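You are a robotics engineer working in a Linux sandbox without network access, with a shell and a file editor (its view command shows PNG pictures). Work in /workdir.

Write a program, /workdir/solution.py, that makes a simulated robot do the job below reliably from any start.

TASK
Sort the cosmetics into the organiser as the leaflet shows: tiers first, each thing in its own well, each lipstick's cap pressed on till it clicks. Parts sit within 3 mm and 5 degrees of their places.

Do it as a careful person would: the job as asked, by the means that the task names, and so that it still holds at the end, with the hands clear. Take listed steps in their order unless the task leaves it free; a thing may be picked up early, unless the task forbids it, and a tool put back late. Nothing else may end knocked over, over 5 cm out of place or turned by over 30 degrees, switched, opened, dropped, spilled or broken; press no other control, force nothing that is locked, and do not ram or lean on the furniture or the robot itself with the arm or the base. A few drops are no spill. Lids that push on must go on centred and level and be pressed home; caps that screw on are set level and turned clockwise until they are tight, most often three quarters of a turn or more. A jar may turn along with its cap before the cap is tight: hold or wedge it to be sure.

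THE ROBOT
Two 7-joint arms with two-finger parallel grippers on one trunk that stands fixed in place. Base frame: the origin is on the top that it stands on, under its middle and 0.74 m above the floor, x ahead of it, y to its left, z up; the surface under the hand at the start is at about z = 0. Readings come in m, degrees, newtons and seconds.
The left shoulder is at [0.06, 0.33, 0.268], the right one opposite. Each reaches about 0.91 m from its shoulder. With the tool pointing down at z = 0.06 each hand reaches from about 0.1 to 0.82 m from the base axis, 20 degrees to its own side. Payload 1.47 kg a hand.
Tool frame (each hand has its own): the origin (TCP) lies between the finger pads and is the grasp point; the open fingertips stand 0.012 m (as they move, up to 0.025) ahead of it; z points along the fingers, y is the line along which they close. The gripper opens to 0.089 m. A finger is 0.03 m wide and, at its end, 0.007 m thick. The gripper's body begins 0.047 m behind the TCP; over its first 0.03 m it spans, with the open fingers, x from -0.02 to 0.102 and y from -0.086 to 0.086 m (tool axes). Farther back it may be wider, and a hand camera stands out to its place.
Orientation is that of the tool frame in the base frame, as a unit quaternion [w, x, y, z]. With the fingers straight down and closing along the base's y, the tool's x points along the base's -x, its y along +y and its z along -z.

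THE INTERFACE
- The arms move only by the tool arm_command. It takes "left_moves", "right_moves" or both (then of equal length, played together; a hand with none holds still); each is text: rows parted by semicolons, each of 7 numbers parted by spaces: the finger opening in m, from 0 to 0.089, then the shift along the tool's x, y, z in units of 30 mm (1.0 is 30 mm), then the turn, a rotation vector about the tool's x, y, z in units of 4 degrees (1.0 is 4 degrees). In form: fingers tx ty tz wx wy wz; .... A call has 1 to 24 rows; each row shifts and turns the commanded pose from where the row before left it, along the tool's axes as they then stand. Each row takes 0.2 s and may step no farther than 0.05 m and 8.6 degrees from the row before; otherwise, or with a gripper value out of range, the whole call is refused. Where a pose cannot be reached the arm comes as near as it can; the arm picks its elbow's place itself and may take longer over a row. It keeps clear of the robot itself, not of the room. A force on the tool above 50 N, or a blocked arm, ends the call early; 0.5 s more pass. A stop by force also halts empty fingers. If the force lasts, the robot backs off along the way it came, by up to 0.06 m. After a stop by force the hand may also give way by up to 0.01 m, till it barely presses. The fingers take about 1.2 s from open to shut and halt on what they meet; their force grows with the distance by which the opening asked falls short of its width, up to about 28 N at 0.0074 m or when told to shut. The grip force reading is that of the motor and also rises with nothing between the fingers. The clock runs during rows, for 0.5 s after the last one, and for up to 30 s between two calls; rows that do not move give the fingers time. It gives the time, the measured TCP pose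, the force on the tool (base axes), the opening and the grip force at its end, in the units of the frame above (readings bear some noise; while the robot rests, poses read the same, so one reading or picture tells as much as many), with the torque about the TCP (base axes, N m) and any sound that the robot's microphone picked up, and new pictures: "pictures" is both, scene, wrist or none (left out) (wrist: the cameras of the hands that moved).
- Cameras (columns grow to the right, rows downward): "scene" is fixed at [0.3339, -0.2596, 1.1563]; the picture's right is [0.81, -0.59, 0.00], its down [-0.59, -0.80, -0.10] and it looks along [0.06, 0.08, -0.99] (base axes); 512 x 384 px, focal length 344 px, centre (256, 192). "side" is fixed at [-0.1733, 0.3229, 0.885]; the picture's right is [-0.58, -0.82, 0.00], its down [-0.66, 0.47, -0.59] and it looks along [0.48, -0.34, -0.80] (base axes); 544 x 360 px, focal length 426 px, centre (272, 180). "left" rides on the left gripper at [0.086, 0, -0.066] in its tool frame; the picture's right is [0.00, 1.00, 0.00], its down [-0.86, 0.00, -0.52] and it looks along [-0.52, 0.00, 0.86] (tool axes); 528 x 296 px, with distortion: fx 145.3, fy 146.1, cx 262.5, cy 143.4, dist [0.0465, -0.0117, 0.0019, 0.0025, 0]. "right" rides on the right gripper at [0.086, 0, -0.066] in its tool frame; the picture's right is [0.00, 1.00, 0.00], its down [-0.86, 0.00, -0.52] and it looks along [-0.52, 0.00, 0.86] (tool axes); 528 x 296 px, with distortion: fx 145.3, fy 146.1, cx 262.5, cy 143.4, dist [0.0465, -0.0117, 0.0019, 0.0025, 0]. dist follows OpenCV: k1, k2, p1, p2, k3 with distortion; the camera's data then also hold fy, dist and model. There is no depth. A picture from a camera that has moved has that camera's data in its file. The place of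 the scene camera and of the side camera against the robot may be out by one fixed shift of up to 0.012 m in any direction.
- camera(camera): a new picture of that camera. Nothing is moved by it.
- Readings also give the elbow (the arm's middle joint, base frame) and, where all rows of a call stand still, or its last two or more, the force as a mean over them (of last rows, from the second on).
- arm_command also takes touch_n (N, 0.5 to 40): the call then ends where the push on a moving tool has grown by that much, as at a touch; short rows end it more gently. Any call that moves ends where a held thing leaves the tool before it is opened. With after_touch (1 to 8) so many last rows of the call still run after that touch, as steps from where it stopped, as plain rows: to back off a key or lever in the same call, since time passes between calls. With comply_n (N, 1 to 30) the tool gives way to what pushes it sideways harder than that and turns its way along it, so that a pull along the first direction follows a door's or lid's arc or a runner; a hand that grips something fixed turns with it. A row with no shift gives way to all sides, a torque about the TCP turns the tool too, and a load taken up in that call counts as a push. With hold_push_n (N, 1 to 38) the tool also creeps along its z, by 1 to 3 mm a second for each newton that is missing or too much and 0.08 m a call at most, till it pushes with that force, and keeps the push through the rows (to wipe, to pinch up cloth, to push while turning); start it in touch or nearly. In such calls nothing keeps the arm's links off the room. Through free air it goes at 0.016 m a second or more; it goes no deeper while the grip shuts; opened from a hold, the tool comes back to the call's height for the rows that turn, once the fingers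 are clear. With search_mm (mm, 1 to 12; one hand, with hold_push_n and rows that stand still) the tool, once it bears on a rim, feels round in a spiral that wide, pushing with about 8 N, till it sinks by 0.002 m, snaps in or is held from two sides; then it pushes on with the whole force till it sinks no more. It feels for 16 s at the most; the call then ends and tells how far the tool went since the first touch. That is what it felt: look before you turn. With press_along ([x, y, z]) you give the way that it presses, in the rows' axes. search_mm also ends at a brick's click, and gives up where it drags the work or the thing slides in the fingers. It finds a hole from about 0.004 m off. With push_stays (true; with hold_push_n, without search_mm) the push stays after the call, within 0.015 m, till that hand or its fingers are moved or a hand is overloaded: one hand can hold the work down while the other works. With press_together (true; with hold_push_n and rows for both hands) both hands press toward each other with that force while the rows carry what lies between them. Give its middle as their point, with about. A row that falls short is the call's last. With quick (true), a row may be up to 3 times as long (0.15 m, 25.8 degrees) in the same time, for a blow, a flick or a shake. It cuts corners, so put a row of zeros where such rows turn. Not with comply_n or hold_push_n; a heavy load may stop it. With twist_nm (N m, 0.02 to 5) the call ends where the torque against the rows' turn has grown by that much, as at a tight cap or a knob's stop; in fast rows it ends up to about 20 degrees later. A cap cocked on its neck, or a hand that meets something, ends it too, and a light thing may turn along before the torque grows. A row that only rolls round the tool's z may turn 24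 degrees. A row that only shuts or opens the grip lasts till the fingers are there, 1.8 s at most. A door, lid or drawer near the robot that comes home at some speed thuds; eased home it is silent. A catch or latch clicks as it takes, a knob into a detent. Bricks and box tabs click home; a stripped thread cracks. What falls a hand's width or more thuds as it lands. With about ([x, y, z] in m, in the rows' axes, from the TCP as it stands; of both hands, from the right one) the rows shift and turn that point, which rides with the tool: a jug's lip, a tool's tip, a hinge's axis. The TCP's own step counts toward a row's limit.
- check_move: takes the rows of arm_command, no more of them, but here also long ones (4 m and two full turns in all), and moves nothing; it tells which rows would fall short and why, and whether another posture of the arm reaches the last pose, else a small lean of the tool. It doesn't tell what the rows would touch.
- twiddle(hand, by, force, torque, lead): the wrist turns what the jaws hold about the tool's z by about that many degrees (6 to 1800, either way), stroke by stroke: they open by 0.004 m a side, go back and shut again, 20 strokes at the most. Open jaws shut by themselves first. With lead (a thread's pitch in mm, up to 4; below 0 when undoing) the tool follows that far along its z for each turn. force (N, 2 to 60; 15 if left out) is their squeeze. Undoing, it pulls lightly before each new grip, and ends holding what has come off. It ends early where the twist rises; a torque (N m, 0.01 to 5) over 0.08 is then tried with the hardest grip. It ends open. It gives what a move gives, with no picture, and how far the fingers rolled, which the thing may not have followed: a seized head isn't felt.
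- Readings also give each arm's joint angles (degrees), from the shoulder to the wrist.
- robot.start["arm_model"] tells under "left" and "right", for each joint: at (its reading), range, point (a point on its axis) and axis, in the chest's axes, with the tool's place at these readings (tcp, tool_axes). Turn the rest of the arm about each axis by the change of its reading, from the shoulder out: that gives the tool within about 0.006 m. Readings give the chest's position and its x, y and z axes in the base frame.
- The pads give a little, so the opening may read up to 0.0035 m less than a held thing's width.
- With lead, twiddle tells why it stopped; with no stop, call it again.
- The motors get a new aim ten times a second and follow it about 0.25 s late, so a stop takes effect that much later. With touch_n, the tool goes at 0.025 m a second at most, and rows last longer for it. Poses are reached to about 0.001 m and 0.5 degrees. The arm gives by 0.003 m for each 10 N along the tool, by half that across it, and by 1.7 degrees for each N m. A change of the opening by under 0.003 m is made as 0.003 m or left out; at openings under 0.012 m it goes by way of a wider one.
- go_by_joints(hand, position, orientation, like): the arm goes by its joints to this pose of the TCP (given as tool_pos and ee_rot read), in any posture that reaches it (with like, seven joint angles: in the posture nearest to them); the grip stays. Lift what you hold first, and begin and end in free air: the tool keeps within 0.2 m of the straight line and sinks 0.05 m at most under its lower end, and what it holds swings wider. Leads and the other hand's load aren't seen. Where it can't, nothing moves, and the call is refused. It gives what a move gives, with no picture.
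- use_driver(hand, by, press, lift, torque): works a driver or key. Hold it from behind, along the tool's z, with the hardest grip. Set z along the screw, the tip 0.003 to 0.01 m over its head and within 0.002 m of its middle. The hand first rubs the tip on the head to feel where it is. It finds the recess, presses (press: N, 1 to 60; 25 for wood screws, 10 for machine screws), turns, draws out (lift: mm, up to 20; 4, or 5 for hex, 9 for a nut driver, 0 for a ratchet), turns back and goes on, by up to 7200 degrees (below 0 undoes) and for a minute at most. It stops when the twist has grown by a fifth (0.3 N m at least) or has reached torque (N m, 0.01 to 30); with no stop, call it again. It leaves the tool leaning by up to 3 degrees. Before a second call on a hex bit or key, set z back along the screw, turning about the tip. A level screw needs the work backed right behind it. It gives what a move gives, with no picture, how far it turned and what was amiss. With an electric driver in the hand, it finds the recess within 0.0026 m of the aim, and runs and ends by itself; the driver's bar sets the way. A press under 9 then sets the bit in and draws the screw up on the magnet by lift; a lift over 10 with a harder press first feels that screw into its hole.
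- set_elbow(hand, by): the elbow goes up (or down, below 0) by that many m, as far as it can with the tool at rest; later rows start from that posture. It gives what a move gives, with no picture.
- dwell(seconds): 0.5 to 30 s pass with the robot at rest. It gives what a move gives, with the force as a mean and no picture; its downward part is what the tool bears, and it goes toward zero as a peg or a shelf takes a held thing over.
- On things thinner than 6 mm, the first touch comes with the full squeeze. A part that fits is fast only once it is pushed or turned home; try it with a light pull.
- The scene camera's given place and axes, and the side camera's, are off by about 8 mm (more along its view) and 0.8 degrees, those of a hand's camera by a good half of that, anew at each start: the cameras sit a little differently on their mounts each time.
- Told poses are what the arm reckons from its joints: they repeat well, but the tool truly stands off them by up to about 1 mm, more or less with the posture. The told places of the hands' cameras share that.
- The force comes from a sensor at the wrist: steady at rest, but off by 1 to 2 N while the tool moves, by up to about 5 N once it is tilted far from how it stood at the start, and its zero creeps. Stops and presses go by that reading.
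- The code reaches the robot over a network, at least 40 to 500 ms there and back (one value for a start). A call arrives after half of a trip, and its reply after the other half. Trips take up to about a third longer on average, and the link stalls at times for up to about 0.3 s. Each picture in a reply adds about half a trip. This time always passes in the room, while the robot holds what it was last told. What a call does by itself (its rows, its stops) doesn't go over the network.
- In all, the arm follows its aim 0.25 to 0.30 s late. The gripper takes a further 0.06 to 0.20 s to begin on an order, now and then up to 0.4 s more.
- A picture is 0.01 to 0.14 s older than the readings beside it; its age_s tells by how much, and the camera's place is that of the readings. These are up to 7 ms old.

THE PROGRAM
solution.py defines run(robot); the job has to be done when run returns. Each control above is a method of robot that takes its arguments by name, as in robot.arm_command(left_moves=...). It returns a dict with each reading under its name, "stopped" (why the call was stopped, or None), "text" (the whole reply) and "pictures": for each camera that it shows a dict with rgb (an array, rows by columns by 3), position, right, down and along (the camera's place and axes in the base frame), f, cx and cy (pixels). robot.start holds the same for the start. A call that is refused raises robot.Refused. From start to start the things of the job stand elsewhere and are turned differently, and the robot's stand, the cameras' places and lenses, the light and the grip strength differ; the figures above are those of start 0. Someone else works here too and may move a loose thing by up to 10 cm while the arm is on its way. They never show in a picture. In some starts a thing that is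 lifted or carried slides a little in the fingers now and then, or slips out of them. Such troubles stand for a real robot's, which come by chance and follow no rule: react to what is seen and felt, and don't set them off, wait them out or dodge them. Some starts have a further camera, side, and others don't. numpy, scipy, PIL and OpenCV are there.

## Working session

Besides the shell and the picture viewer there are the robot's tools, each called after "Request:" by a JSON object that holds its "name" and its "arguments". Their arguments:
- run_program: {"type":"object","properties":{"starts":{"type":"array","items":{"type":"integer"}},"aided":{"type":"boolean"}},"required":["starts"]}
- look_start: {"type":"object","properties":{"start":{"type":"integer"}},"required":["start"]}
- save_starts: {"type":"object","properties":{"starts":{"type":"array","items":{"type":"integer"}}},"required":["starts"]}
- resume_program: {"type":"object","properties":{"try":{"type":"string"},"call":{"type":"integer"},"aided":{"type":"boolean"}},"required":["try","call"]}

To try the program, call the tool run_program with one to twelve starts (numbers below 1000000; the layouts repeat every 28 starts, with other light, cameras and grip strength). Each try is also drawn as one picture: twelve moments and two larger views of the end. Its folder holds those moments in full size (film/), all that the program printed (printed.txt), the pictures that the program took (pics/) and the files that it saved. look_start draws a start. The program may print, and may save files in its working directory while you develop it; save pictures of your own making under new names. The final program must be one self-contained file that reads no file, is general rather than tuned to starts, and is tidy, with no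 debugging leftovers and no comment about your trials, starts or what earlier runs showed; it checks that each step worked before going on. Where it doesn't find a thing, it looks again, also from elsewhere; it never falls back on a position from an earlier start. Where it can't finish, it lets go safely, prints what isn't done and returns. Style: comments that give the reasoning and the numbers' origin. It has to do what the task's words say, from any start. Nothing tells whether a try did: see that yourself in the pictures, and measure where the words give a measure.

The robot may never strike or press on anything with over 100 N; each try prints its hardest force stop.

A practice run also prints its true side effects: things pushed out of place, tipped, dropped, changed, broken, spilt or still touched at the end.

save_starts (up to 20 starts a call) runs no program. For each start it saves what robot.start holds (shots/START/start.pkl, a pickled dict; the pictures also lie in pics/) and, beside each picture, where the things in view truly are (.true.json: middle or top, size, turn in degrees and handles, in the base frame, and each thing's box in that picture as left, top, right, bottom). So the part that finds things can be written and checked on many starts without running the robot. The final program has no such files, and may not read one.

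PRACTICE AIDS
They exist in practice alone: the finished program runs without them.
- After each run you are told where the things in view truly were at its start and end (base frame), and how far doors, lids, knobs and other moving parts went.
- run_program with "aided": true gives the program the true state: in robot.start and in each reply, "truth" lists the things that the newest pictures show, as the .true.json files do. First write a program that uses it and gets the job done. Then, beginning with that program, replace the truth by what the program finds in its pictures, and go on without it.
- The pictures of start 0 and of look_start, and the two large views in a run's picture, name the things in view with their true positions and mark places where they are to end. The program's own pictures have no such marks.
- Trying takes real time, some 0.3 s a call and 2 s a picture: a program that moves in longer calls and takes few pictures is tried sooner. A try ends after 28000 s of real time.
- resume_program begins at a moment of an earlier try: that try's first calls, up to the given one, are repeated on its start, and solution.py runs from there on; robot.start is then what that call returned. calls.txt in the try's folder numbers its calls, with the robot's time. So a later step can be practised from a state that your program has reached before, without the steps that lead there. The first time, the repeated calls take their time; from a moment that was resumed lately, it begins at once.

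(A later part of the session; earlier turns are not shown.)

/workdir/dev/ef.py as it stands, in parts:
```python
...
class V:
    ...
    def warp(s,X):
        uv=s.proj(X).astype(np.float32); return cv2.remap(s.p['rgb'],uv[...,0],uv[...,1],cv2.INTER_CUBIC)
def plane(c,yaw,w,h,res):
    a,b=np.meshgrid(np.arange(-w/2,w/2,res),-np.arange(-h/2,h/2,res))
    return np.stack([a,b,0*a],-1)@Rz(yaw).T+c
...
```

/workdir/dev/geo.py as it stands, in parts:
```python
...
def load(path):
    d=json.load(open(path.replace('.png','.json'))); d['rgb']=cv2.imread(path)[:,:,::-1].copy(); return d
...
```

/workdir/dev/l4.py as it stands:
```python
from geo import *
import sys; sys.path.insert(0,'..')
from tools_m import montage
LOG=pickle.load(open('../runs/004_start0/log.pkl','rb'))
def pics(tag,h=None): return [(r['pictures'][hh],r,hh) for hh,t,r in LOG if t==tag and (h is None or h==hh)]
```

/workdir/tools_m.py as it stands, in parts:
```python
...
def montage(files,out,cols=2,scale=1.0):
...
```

```bash
cd /workdir; ls runs; grep -E '^(--|grip|lift|Q|down)' runs/008*/printed.txt | sed 's/ e .*F/F/; s/  */ /g; s/stopped in row//; s/(right hand): the force on the tool change[a-z ]*//' | cut -c1-200 | awk '!/^Q/ || NR<25'
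```

```text
003_start0
004_start0
005_start0
006_start0
007_start0
008_start0
grip 187.6 [568. 179. 78.95]F [-0.1, 0.0, -0.4] 0.0176 27.9 [0.0, -0.01, -0.01] []
grip 206.4 [500. 239. 93.65]F [0.2, -0.2, -0.1] 0.0231 28.2 [0.02, 0.04, 0.0] []
-- tube
Q [7.5, 30.1, 41.3, 89.0, -20.6, 68.7, -40.4]
grip 232.8 [510. 47. 78.96]F [0.1, 0.0, 0.1] 0.0176 27.8 [0.01, 0.02, 0.0] []
lift 234.9 [510. 47. 220.]F [0.0, -0.2, 0.2] 0.0176 27.6 [0.03, 0.01, -0.01] []
Q [18.2, -27.9, -20.9, 136.1, -10.4, 70.6, -87.1]
down 242.7 [ 400. -370. 70.95]F [-0.2, 0.0, 0.4] 0.0176 27.4 [0.0, -0.03, -0.01]  9 []
Q [-15.1, -5.1, -27.3, 116.8, -2.4, 67.5, -42.4]
-- mascara
Q [39.5, 46.8, 17.6, 55.2, -12.8, 79.7, -38.9]
grip 288.9 [504. 175. 99.1]F [-0.2, -0.2, 0.5] 0.0189 27.7 [0.04, -0.02, -0.01] []
lift 290.9 [504. 175. 220.]F [-0.1, 0.1, -0.2] 0.0189 28.3 [-0.01, 0.0, 0.0] []
Q [20.7, -28.5, -23.0, 136.3, -11.6, 70.7, -86.0]
down 298.3 [ 400. -370. 91.1]F [-0.2, 0.0, 0.8] 0.0189 27.9 [0.02, -0.01, -0.01]  8 []
Q [-23.2, -14.3, -36.2, 123.7, -9.3, 68.1, -56.0]
-- milk
Q [31.7, 34.1, 18.3, 75.9, -10.7, 71.7, -42.6]
grip 342.8 [507. 111. 83.36]F [0.1, -0.1, 0.7] 0.0344 27.9 [0.0, 0.05, 0.0] []
lift 344.8 [507. 111. 220.]F [-0.4, -0.1, -0.4] 0.0344 27.8 [0.02, -0.05, 0.0] []
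Q [18.7, -28.4, -21.5, 136.5, -10.6, 70.5, -87.0]
down 352.0 [ 400. -370. 75.36]F [0.1, 0.0, 0.4] 0.0344 28.2 [0.0, 0.01, 0.0]  8 []
Q [-20.0, -15.7, -27.3, 126.0, -7.6, 67.9, -44.6]
-- foundation
grip 395.6 [400. 50. 89.65]F [-0.4, 0.1, 0.4] 0.0231 27.8 [0.03, 0.02, 0.0] []
lift 397.6 [400. 50. 220.]F [0.1, -0.1, -0.8] 0.0231 27.8 [0.03, 0.03, -0.01] []
down 404.4 [ 400. -370. 85.65]F [0.0, -0.1, 0.6] 0.0231 28.1 [0.04, 0.02, 0.0]  8 []
-- kabuki
grip 449.2 [303. 68. 47.77]F [-0.1, -0.2, 0.0] 0.0309 27.9 [0.04, -0.01, 0.0] []
lift 451.5 [303. 68. 220.]F [-0.4, -0.3, -0.2] 0.0309 28.3 [0.06, -0.05, -0.01] []
down 458.4 [ 400. -370. 40.77]F [-0.6, -0.1, 0.6] 0.0309 27.7 [0.02, -0.06, 0.0]  8 []
-- primer
grip 502.5 [271. 192. 87.87]F [0.2, -0.6, 3.1] 0.0208 27.9 [0.14, 0.0, -0.01] ['stops so far: 1, the hardest at 77 N']
lift 504.5 [271. 192. 220.]F [-0.1, -0.1, -0.2] 0.0208 27.9 [0.03, -0.01, 0.0] ['stops so far: 1, the hardest at 77 N']
down 512.6 [ 400. -370. 80.87]F [-0.1, -0.4, 0.3] 0.0208 27.5 [0.07, -0.01, -0.01]  7 ['stops so far: 1, the hardest at 77 N']
-- cologne
grip 557.8 [287. 130. 77.99]F [0.3, 0.1, 2.6] 0.0181 27.5 [0.07, -0.01, -0.02] ['stops so far: 1, the hardest at 77 N']
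lift 559.9 [287. 130. 220.]F [-0.1, -0.4, -0.2] 0.0181 27.8 [0.07, -0.01, 0.01] ['stops so far: 1, the hardest at 77 N']
down 567.5 [ 400. -370. 70.99]F [-0.6, -0.6, 0.7] 0.0181 27.8 [0.07, -0.04, 0.0]  7 ['stops so far: 1, the hardest at 77 N']
-- red
grip 613.5 [255. 254. 48.08]F [-0.2, -0.2, 0.4] 0.0208 27.8 [0.03, -0.02, -0.01] ['stops so far: 1, the hardest at 77 N']
lift 615.7 [255. 254. 220.]F [-0.2, -0.2, -0.1] 0.0208 27.9 [0.03, -0.01, 0.0] ['stops so far: 1, the hardest at 77 N']
down 623.6 [ 400. -370. 41.08]F [0.0, -0.2, 0.4] 0.0208 27.7 [0.01, 0.0, 0.0]  8 ['stops so far: 1, the hardest at 77 N']
-- purple
grip 668.9 [225. 114. 48.08]F [-0.1, 0.1, 0.5] 0.0208 27.8 [0.0, 0.01, 0.0] ['stops so far: 1, the hardest at 77 N']
lift 671.1 [225. 114. 220.]F [0.0, 0.4, -0.1] 0.0208 28.1 [-0.05, 0.01, -0.01] ['stops so far: 1, the hardest at 77 N']
down 679.0 [ 400. -370. 41.08]F [-0.1, -0.1, 1.0] 0.0208 27.6 [0.0, 0.01, -0.01]  7 ['stops so far: 1, the hardest at 77 N']
-- wax
grip 724.2 [241. 52. 47.27]F [-0.3, -0.1, 0.8] 0.0367 28.4 [0.01, -0.03, -0.01] ['stops so far: 1, the hardest at 77 N']
lift 726.4 [241. 52. 220.]F [0.0, -0.2, -0.3] 0.0367 27.9 [0.04, 0.0, 0.0] ['stops so far: 1, the hardest at 77 N']
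down 733.3 [ 400. -370. 40.27]F [0.2, 0.1, 0.3] 0.0367 27.5 [-0.02, 0.03, 0.0]  7 ['stops so far: 1, the hardest at 77 N']
-- glitter
grip 778.2 [209. 176. 45.71]F [0.3, 0.2, 0.4] 0.0309 28.2 [-0.02, 0.04, -0.01] ['stops so far: 2, the hardest at 89 N']
lift 780.5 [209. 176. 220.]F [0.3, 0.3, -0.1] 0.0309 28.7 [-0.04, 0.05, -0.02] ['stops so far: 2, the hardest at 89 N']
down 788.7 [ 400. -370. 38.71]F [0.2, -0.1, 0.7] 0.0309 27.8 [-0.03, 0.05, 0.0]  8 ['stops so far: 2, the hardest at 89 N']
-- pink
```

```bash
cd /workdir; grep -B3 -A1 'force on the tool passed' runs/008*/printed.txt | sed 's/cam.*F/F/; s/  */ /g' | cut -c1-230; cd dev; cat > l8.py <<'E'
from ef import *
import os
L8=pickle.load(open('../runs/008_start0/log.pkl','rb'))
TH={}
for h,t,r in L8: TH.setdefault(t,[]).append(r['pictures'][h])
f6=sorted(glob.glob('../runs/006_start0/pics/*_right.png'))
def ld(f):
    d=load(f);return {k:(np.array(v) if isinstance(v,list) else v) for k,v in d.items()}
P6=[ld(f) for f in f6]
TH['aloe']=P6[-12:-6];TH['blusher']=P6[-6:]
ORG=P6[-16:-12];TIER=P6[1:-16]
E
python3 - <<'E'
from l8 import *
print({k:len(v) for k,v in TH.items()},len(P6))
ims=[]
for k,v in TH.items():
    a=v[-1]['rgb'][::-1,::-1,::-1][40:296,205:325];b=v[2]['rgb'][::-1,::-1,::-1][40:296,205:325]
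    ims.append(np.vstack([a,b]))
montage(ims,'../tmp/a.png',13,1.28)
ims=[v[-1]['rgb'][::-1,::-1,::-1][60:296,215:315] for v in TH.values()]
montage(ims,'../tmp/b.png',7,2.8)
E
```

```text
 480.5 [ 400. -370. 260.] e [-0.6 -0.2 -0.1] [-0. 0.16 0.16] F [-0.2, -0.2, -0.1] 0.0304 27.3 [0.03, -0.02, -0.01] []
 483.7 [ 460. -580. 260.] e [ 0. 0.1 -1. ] [-0.23 -0.12 0.15] F [-0.3, -0.5, -0.4] 0.0304 27.6 [0.08, -0.04, -0.02] []
Q [-10.4, -0.9, -21.5, 112.8, -0.4, 67.9, -32.7]
 485.6 [ 460. -580. 48.5] e [-0.1 0.5 33.6] [-0.91 -0.58 0.26] F [0.3, 1.2, 1.5] 0.0304 27.9 [-0.1, -0.01, 0.02] stopped in row 7 (right hand): the force on the tool passed ['stops so far: 1, the hardest at 77 N']
 486.7 [ 460. -580. 41.5] e [ 0.1 -0.1 37.7] [ 0.68 0.46 -0.11] F [0.0, 0.2, 0.6] 0.0304 27.8 [-0.04, 0.01, -0.01] stopped in row 3 (right hand): the force on the tool changed ['stops so far: 1, the hardest at 77 N']
--
 755.1 [ 400. -370. 260.] e [-0.6 -0.3 -0.3] [ 0.16 0. -0. ] F [0.2, -0.1, 0.1] 0.0367 28.1 [0.02, 0.02, -0.01] ['stops so far: 1, the hardest at 77 N']
 758.3 [ 250. -580. 260.] e [ 0.3 -0.3 0.1] [0.11 0. 0.03] F [0.0, 0.4, -0.2] 0.0367 27.6 [-0.04, 0.01, 0.0] ['stops so far: 1, the hardest at 77 N']
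Q [-25.9, -34.8, -21.9, 140.5, -12.9, 72.8, -41.3]
 760.5 [ 250. -580. 48.5] e [ 0.6 -0.1 2.4] [-0.46 0.11 0.03] F [0.0, 0.2, -0.5] 0.0367 28.0 [-0.01, 0.03, 0.0] stopped in row 7 (right hand): the force on the tool passed ['stops so far: 2, the hardest at 89 N']
 761.8 [ 250. -580. 41.5] e [ 1.2 -1.6 9.6] [-0.46 -0.12 0. ] F [-0.2, 0.3, 2.0] 0.0367 27.9 [-0.08, 0.01, -0.02] stopped in row 3 (right hand): the force on the tool changed ['stops so far: 2, the hardest at 89 N']
--
 811.3 [ 400. -370. 260.] e [ 0. 0. -0.6] [-0.24 0.08 -0.16] F [-0.2, -0.1, 0.0] 0.0309 27.9 [0.01, -0.02, -0.01] ['stops so far: 2, the hardest at 89 N']
 814.5 [ 460. -520. 260.] e [-0.2 -0.3 -0.5] [0. 0. 0.03] F [-0.1, 0.1, 0.1] 0.0309 27.7 [-0.02, -0.01, -0.01] ['stops so far: 2, the hardest at 89 N']
Q [-8.7, -6.5, -16.0, 118.6, -1.9, 67.6, -24.9]
 816.6 [ 460. -520. 46.6] e [-0.3 -0.5 5.9] [ 0.11 0.23 -0.08] F [0.3, 0.4, 1.5] 0.0309 28.2 [-0.09, 0.0, 0.0] stopped in row 7 (right hand): the force on the tool passed ['stops so far: 3, the hardest at 89 N']
 818.0 [ 460. -520. 39.6] e [-0.4 -0.7 12.7] [-0.23 -0. 0. ] F [0.1, 0.2, 1.1] 0.0309 27.6 [-0.05, 0.0, 0.0] stopped in row 4 (right hand): the force on the tool changed ['stops so far: 3, the hardest at 89 N']
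{'tube': 6, 'mascara': 6, 'milk': 6, 'foundation': 6, 'kabuki': 6, 'primer': 6, 'cologne': 6, 'red': 6, 'purple': 6, 'wax': 6, 'glitter': 6, 'aloe': 6, 'blusher': 6} 29
```

View /workdir/tmp/a.png

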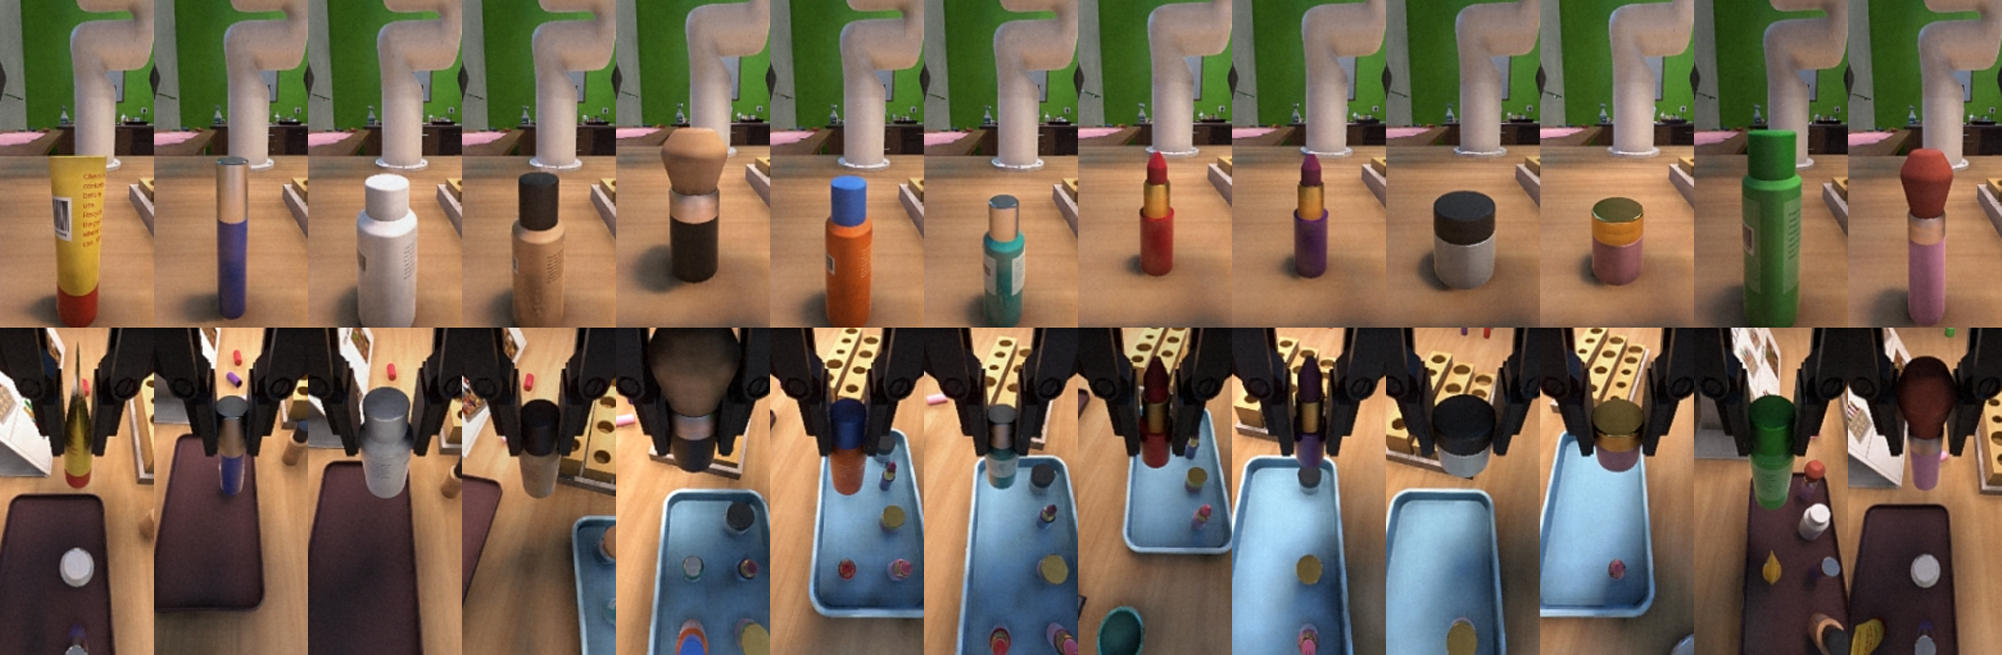

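```bash
cd /workdir/dev; cat >> l8.py <<'E'
CAL=np.array([1.0,6.15,0.0,-0.1,-0.1,0.3])
E
python3 - <<'E'
from l8 import *
ims=[]
res=.00015
for k,P in TH.items():
    v=V(P[-1],CAL)
    a,b=np.meshgrid(np.arange(-.021,.021,res),np.arange(.12,-.008,-res))
    im=v.warp(np.stack([.4+0*a,-.37+a,b],-1))[:,:,::-1].copy()
    for z in range(0,121,10):
        y=int((.12-z/1000)/res);cv2.line(im,(0,y),(14,y),(255,255,255),1);cv2.putText(im,str(z),(0,y-2),0,.4,(255,255,255))
    ims.append(im)
montage(ims[:7],'../tmp/a.png',7,1);montage(ims[7:],'../tmp/b.png',7,1)
E
```

```text
(no output)
```

View /workdir/tmp/a.png

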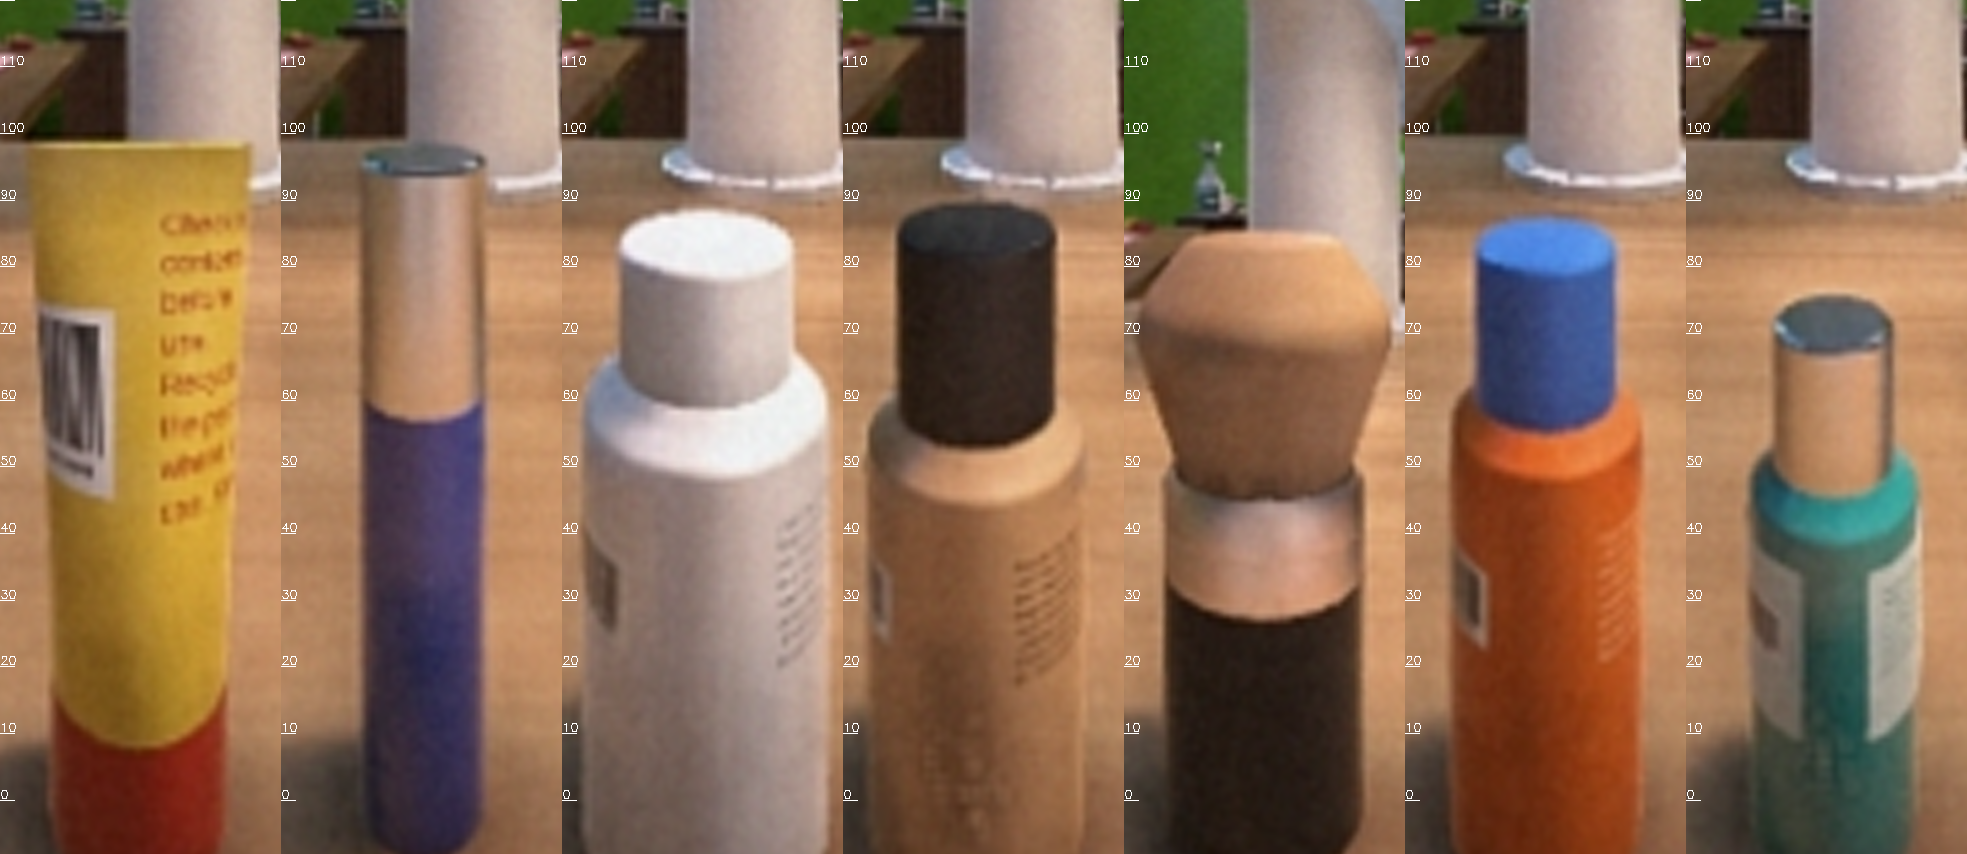

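View /workdir/tmp/b.png

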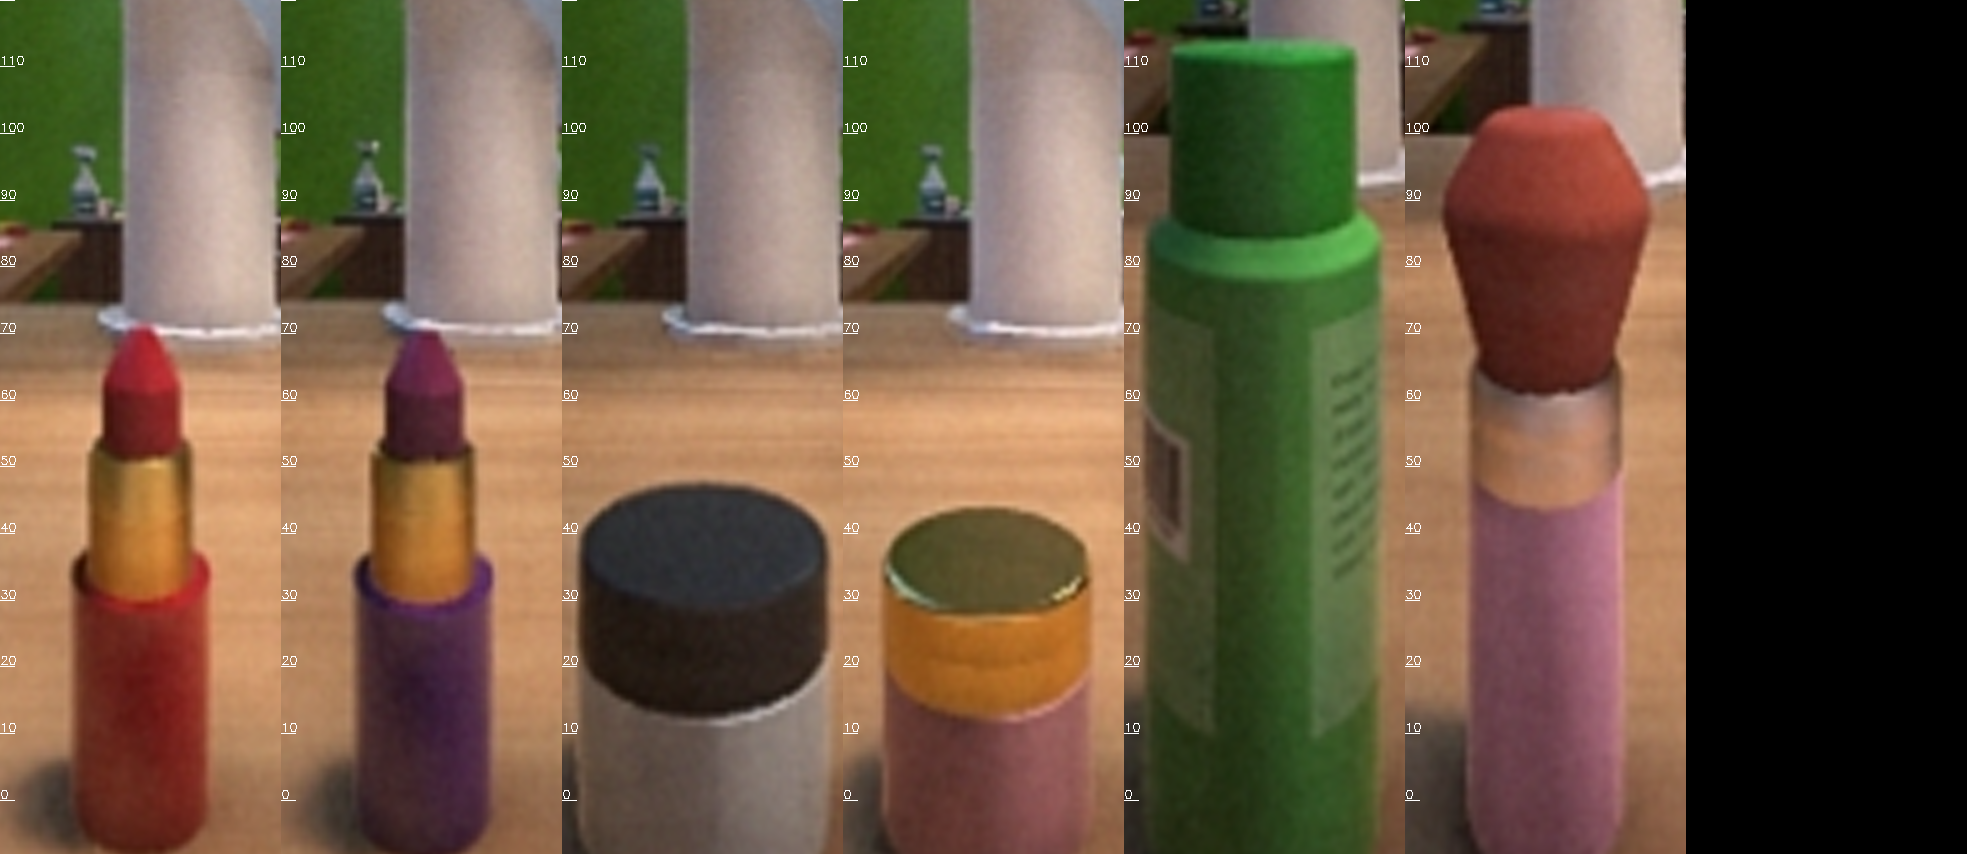

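```bash
cd /workdir/dev; python3 - <<'E'
from ef import *
L=pickle.load(open('../runs/005_start0/log.pkl','rb'))
P=[(r['pictures']['right'],r) for h,t,r in L][:27]
CAL=np.array([1.0,6.15,0.0,-0.1,-0.1,0.3])
G=plane(np.array([.37,-.17,.012]),0,.30,.16,.0005)
ref=None
cmd=[(0,0,0)]*9+[(.3*i,0,0) for i in range(1,7)]+[(1.8,.3*i,0) for i in range(1,7)]+[(1.8,1.8,-5*i) for i in (1,2,3)]+[(0,0,0)]*3
v0=V(P[3][0],CAL)
for (p,r),c in zip(P,cmd):
    if c[2]: continue
    v=V(p,CAL);C=v.C.copy();v.C=v0.C.copy();v.C[2]=C[2]
    g=cv2.cvtColor(v.warp(G),cv2.COLOR_RGB2GRAY).astype(np.float32);g=cv2.GaussianBlur(g,(0,0),1.5)-cv2.GaussianBlur(g,(0,0),6)
    if ref is None: ref=g;C0=C;t0=np.array(r['right_tool_pos'])
    W=np.eye(2,3,dtype=np.float32);m=np.zeros(g.shape,np.uint8);m[10:230,20:-20]=1
    _,W=cv2.findTransformECC(ref,g,W,cv2.MOTION_TRANSLATION,(3,50,1e-6),m,1)
    print('cmd',np.array(c[:2]),'pic',np.array([-W[0,2],W[1,2]])*.5,'cam',(C-C0)[:2]*1000,'tool',(r['right_tool_pos']-t0)[:2]*1000,r['right_joint angles'])
E
```

```text
cmd [0 0] pic [0. 0.] cam [0. 0.] tool [0. 0.] [30.7, -12.9, -0.2, 154.1, -0.3, 38.8, -59.4]
cmd [0 0] pic [-0.021 -0.032] cam [0. 0.] tool [-0.1 -0.1] [30.7, -12.9, -0.2, 154.1, -0.3, 38.8, -59.4]
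cmd [0 0] pic [-0.03  -0.042] cam [0. 0.] tool [-0.1 -0.1] [30.7, -12.9, -0.2, 154.1, -0.3, 38.8, -59.4]
cmd [0 0] pic [ 0.035 -0.21 ] cam [ 0.001 -0.199] tool [-0.1 -0.5] [30.5, -13.0, -0.1, 154.1, -0.3, 39.0, -59.4]
cmd [0 0] pic [-0.118 -0.124] cam [-0.099  0.089] tool [0.3 0. ] [30.4, -12.9, 0.0, 154.2, 0.0, 38.7, -59.7]
cmd [0 0] pic [-0.221 -0.491] cam [-0.101 -0.411] tool [-0.3 -0.3] [30.2, -12.9, 0.1, 154.3, 0.1, 38.7, -59.8]
cmd [0 0] pic [-0.182 -0.24 ] cam [-0.103 -0.112] tool [-0.2  0. ] [30.1, -13.0, 0.3, 154.3, 0.1, 38.6, -59.8]
cmd [0 0] pic [-0.173 -0.556] cam [-0.207 -0.415] tool [-0.2 -0.4] [30.0, -13.1, 0.4, 154.3, 0.2, 38.7, -59.9]
cmd [0 0] pic [ 0.113 -0.769] cam [-0.099 -0.613] tool [ 0.1 -0.7] [29.9, -13.0, 0.4, 154.2, 0.2, 38.8, -60.0]
cmd [0.3 0. ] pic [-0.009 -0.804] cam [-0.202 -0.614] tool [ 0.  -0.7] [29.9, -13.0, 0.4, 154.3, 0.2, 38.7, -59.9]
cmd [0.6 0. ] pic [0.506 0.169] cam [0.696 0.087] tool [0.6 0.2] [29.9, -12.8, 0.5, 154.1, 0.2, 38.7, -59.9]
cmd [0.9 0. ] pic [0.499 0.061] cam [ 0.696 -0.013] tool [0.6 0.1] [29.9, -12.8, 0.4, 154.1, 0.2, 38.7, -59.9]
cmd [1.2 0. ] pic [ 1.447 -0.55 ] cam [ 1.295 -0.614] tool [ 1.4 -0.5] [29.9, -12.8, 0.4, 154.0, 0.2, 38.7, -60.0]
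cmd [1.5 0. ] pic [ 1.369 -0.528] cam [ 1.196 -0.614] tool [ 1.3 -0.5] [29.9, -12.8, 0.4, 154.1, 0.2, 38.7, -60.0]
cmd [1.8 0. ] pic [ 1.349 -0.576] cam [ 1.195 -0.614] tool [ 1.3 -0.5] [29.9, -12.8, 0.4, 154.1, 0.2, 38.7, -60.0]
cmd [1.8 0.3] pic [1.969 0.297] cam [2.097 0.587] tool [1.9 0.3] [29.9, -12.6, 0.4, 153.9, 0.2, 38.7, -60.0]
cmd [1.8 0.6] pic [1.91  0.202] cam [1.997 0.487] tool [1.9 0.2] [29.9, -12.6, 0.4, 153.9, 0.2, 38.7, -60.0]
cmd [1.8 0.9] pic [1.926 0.193] cam [2.097 0.487] tool [1.9 0.2] [29.9, -12.6, 0.4, 153.9, 0.2, 38.7, -60.0]
cmd [1.8 1.2] pic [1.928 0.233] cam [2.096 0.487] tool [1.9 0.2] [29.9, -12.6, 0.4, 153.9, 0.2, 38.7, -60.0]
cmd [1.8 1.5] pic [1.791 1.694] cam [1.597 1.586] tool [1.9 1.8] [30.0, -12.5, 0.5, 153.8, 0.2, 38.6, -59.8]
cmd [1.8 1.8] pic [1.759 1.63 ] cam [1.497 1.586] tool [1.9 1.7] [30.0, -12.5, 0.5, 153.8, 0.2, 38.6, -59.8]
cmd [0 0] pic [-0.151 -0.346] cam [-0.003 -0.214] tool [-0.1 -0.2] [29.8, -12.9, 0.6, 154.3, 0.3, 38.6, -59.9]
cmd [0 0] pic [-0.156 -0.493] cam [-0.104 -0.314] tool [-0.1 -0.3] [29.8, -13.0, 0.6, 154.3, 0.3, 38.7, -59.9]
cmd [0 0] pic [-0.135 -0.584] cam [-0.003 -0.414] tool [ 0.  -0.5] [29.8, -13.0, 0.6, 154.3, 0.3, 38.7, -59.9]
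```

```bash
cd /workdir; ls; ls dev runs; cat dev/ef.py; cat dev/ik.py
```

```text
dev
pics
runs
shots
solution.py
start0
tmp
tools_m.py
dev:
P1.pkl
ba.py
cal_l.pkl
cal_r.pkl
ef.py
f1.py
geo.py
head0.py
head1.py
ik.py
l4.py
l8.py

runs:
003_start0
004_start0
005_start0
006_start0
007_start0
008_start0
from l4 import *
from scipy.optimize import least_squares
np.set_printoptions(suppress=True,linewidth=200,precision=3)
def Rz(a): return Rot.from_euler('z',a,degrees=True).as_matrix()
class V:
    def __init__(s,p,cal=np.zeros(6)):
        s.p=p; s.C0=np.array(p['position']); R=np.array([p['right'],p['down'],p['along']]).T
        u,_,vt=np.linalg.svd(R); s.R0=u@vt; s.set(cal)
        s.img=cv2.GaussianBlur(p['rgb'].astype(np.float32),(0,0),0.6); s.k=np.zeros(6)
    def set(s,cal):
        s.C=s.C0+s.R0@(cal[:3]*.001); s.R=s.R0@Rot.from_rotvec(cal[3:6]*.01).as_matrix()
    def proj(s,X):
        q=(X-s.C)@s.R; z=np.maximum(q[...,2],1e-3); x=q[...,0]/z;y=q[...,1]/z
        k1,k2,p1,p2,k3=s.p['dist']; k=s.k; r2=np.minimum(x*x+y*y,5); d=1+(k1+k[4]*.01)*r2+(k2+k[5]*.01)*r2*r2
        return np.stack([(s.p['f']+k[0])*(x*d+2*p1*x*y+p2*(r2+2*x*x))+s.p['cx']+k[2],(s.p['fy']+k[1])*(y*d+p1*(r2+2*y*y)+2*p2*x*y)+s.p['cy']+k[3]],-1)
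    def warp(s,X):
        uv=s.proj(X).astype(np.float32); return cv2.remap(s.p['rgb'],uv[...,0],uv[...,1],cv2.INTER_CUBIC)
def plane(c,yaw,w,h,res):
    a,b=np.meshgrid(np.arange(-w/2,w/2,res),-np.arange(-h/2,h/2,res))
    return np.stack([a,b,0*a],-1)@Rz(yaw).T+c
GM=np.zeros((296,528),np.uint8); GM[252:]=1
cv2.fillPoly(GM,[np.array([[190,160],[210,162],[212,215],[180,260],[40,296],[100,225],[150,195]]),np.array([[338,160],[314,162],[312,215],[345,260],[485,296],[430,225],[378,195]])],1)
def measure(v,X,T,L,mask=None,thr=2.0):
    uv=v.proj(X); t=v.proj(X+T*1e-4)-uv; t/=np.linalg.norm(t,axis=1)[:,None]+1e-12; n=np.c_[t[:,1],-t[:,0]]
    s=np.arange(-L-1,L+1.01,0.5)
    P=uv[:,None,None]+s[None,:,None,None]*n[:,None,None]+np.array([-1,0,1])[None,None,:,None]*t[:,None,None]
    P=P.reshape(len(X),-1,2).astype(np.float32)
    I=cv2.remap(v.img,P[...,0],P[...,1],cv2.INTER_CUBIC).reshape(len(X),len(s),3,3).mean(2)
    g=np.linalg.norm(I[:,2:]-I[:,:-2],axis=2); s=s[1:-1]
    pk=(g[:,1:-1]>=g[:,2:])&(g[:,1:-1]>g[:,:-2])
    sc=pk*np.sqrt(g[:,1:-1])*np.exp(-.5*(s[1:-1]/(0.6*L))**2); k=sc.argmax(1)+1; i=np.arange(len(X))
    a,b,c=g[i,k-1],g[i,k],g[i,k+1]; off=s[k]+0.5*0.5*(a-c)/np.minimum(a-2*b+c,-1e-6)
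    ok=(sc.max(1)>0)&(b>thr)&(uv[:,0]>4)&(uv[:,0]<523)&(uv[:,1]>4)&(uv[:,1]<291)&(((X-v.C)@v.R[:,2])>0.02)
    M=GM if mask is None else mask
    ok&=M[np.clip(uv[:,1],0,295).astype(int),np.clip(uv[:,0],0,527).astype(int)]==0
    return uv+off[:,None]*n,n,np.minimum(b/10,1)*ok
def seg(a,b,n):
    a,b=np.array(a,float),np.array(b,float);t=(np.arange(n)+1)/(n+1);return a+t[:,None]*(b-a),np.tile((b-a)/np.linalg.norm(b-a),(n,1))
def circ(c,r,n):
    a=np.arange(n)*2*np.pi/n;return np.array(c)+r*np.c_[np.cos(a),np.sin(a),0*a],np.c_[-np.sin(a),np.cos(a),0*a]
def rect(w,h,z,n,m): return [seg((-w,-h,z),(w,-h,z),n),seg((w,-h,z),(w,h,z),m),seg((w,h,z),(-w,h,z),n),seg((-w,h,z),(-w,-h,z),m)]
def cat(L): return np.vstack([a for a,b in L]),np.vstack([b for a,b in L])
def draw(v,X,W=None,sc=3,box=None):
    im=cv2.resize(v.p['rgb'][:,:,::-1],None,fx=sc,fy=sc,interpolation=cv2.INTER_CUBIC)
    uv=(v.proj(X)+.5)*sc-.5
    for k,u in enumerate(uv):
        if abs(u).max()<5000: cv2.circle(im,(int(u[0]*16),int(u[1]*16)),14,(0,255,0) if W is None or W[k]>0 else (0,0,255),-1,cv2.LINE_AA,4)
    if box is not None: im=im[box[1]*sc:box[3]*sc,box[0]*sc:box[2]*sc]
    return im
import numpy as np,pickle
from scipy.spatial.transform import Rotation as Rot
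from scipy.optimize import least_squares
class Chain:
    def __init__(s,m,chest,axes):
        A=np.array(axes,float).T
        s.at=np.array(m['at']);s.pt=np.array(m['point'])@A.T+chest;s.ax=np.array(m['axis'])@A.T;s.ax/=np.linalg.norm(s.ax,axis=1)[:,None]
        s.tcp=A@m['tcp']+chest;s.R=A@np.array(m['tool_axes']).T;s.lim=np.array(m['range'])
    def fk(s,q):
        Rs=Rot.from_rotvec(s.ax*np.radians(q-s.at)[:,None]).as_matrix();R=np.eye(3);t=np.zeros(3);P=[]
        for i in range(7):
            P.append(R@s.pt[i]+t); t=t+R@(s.pt[i]-Rs[i]@s.pt[i]);R=R@Rs[i]
        return R@s.tcp+t,R@s.R,np.array(P)
    def ik(s,p,R,q0=None):
        def f(q):
            a,b,P=s.fk(q)
            return np.r_[(a-p)*1000,Rot.from_matrix(R.T@b).as_rotvec()*300,q[2]*.004,q[4]*.002,np.maximum(abs(q[6])-150,0)*.03]
        best=[]
        az=np.degrees(np.arctan2(p[1]-s.pt[0][1],p[0]-s.pt[0][0]))*s.ax[0][2]
        for j7 in(-120,0,120):
            r=least_squares(f,[az,-10,0,130,0,60,j7],bounds=(s.lim[:,0]+2,s.lim[:,1]-2),max_nfev=60);best.append((r.cost,r.x))
        return min(best,key=lambda x:x[0])
```

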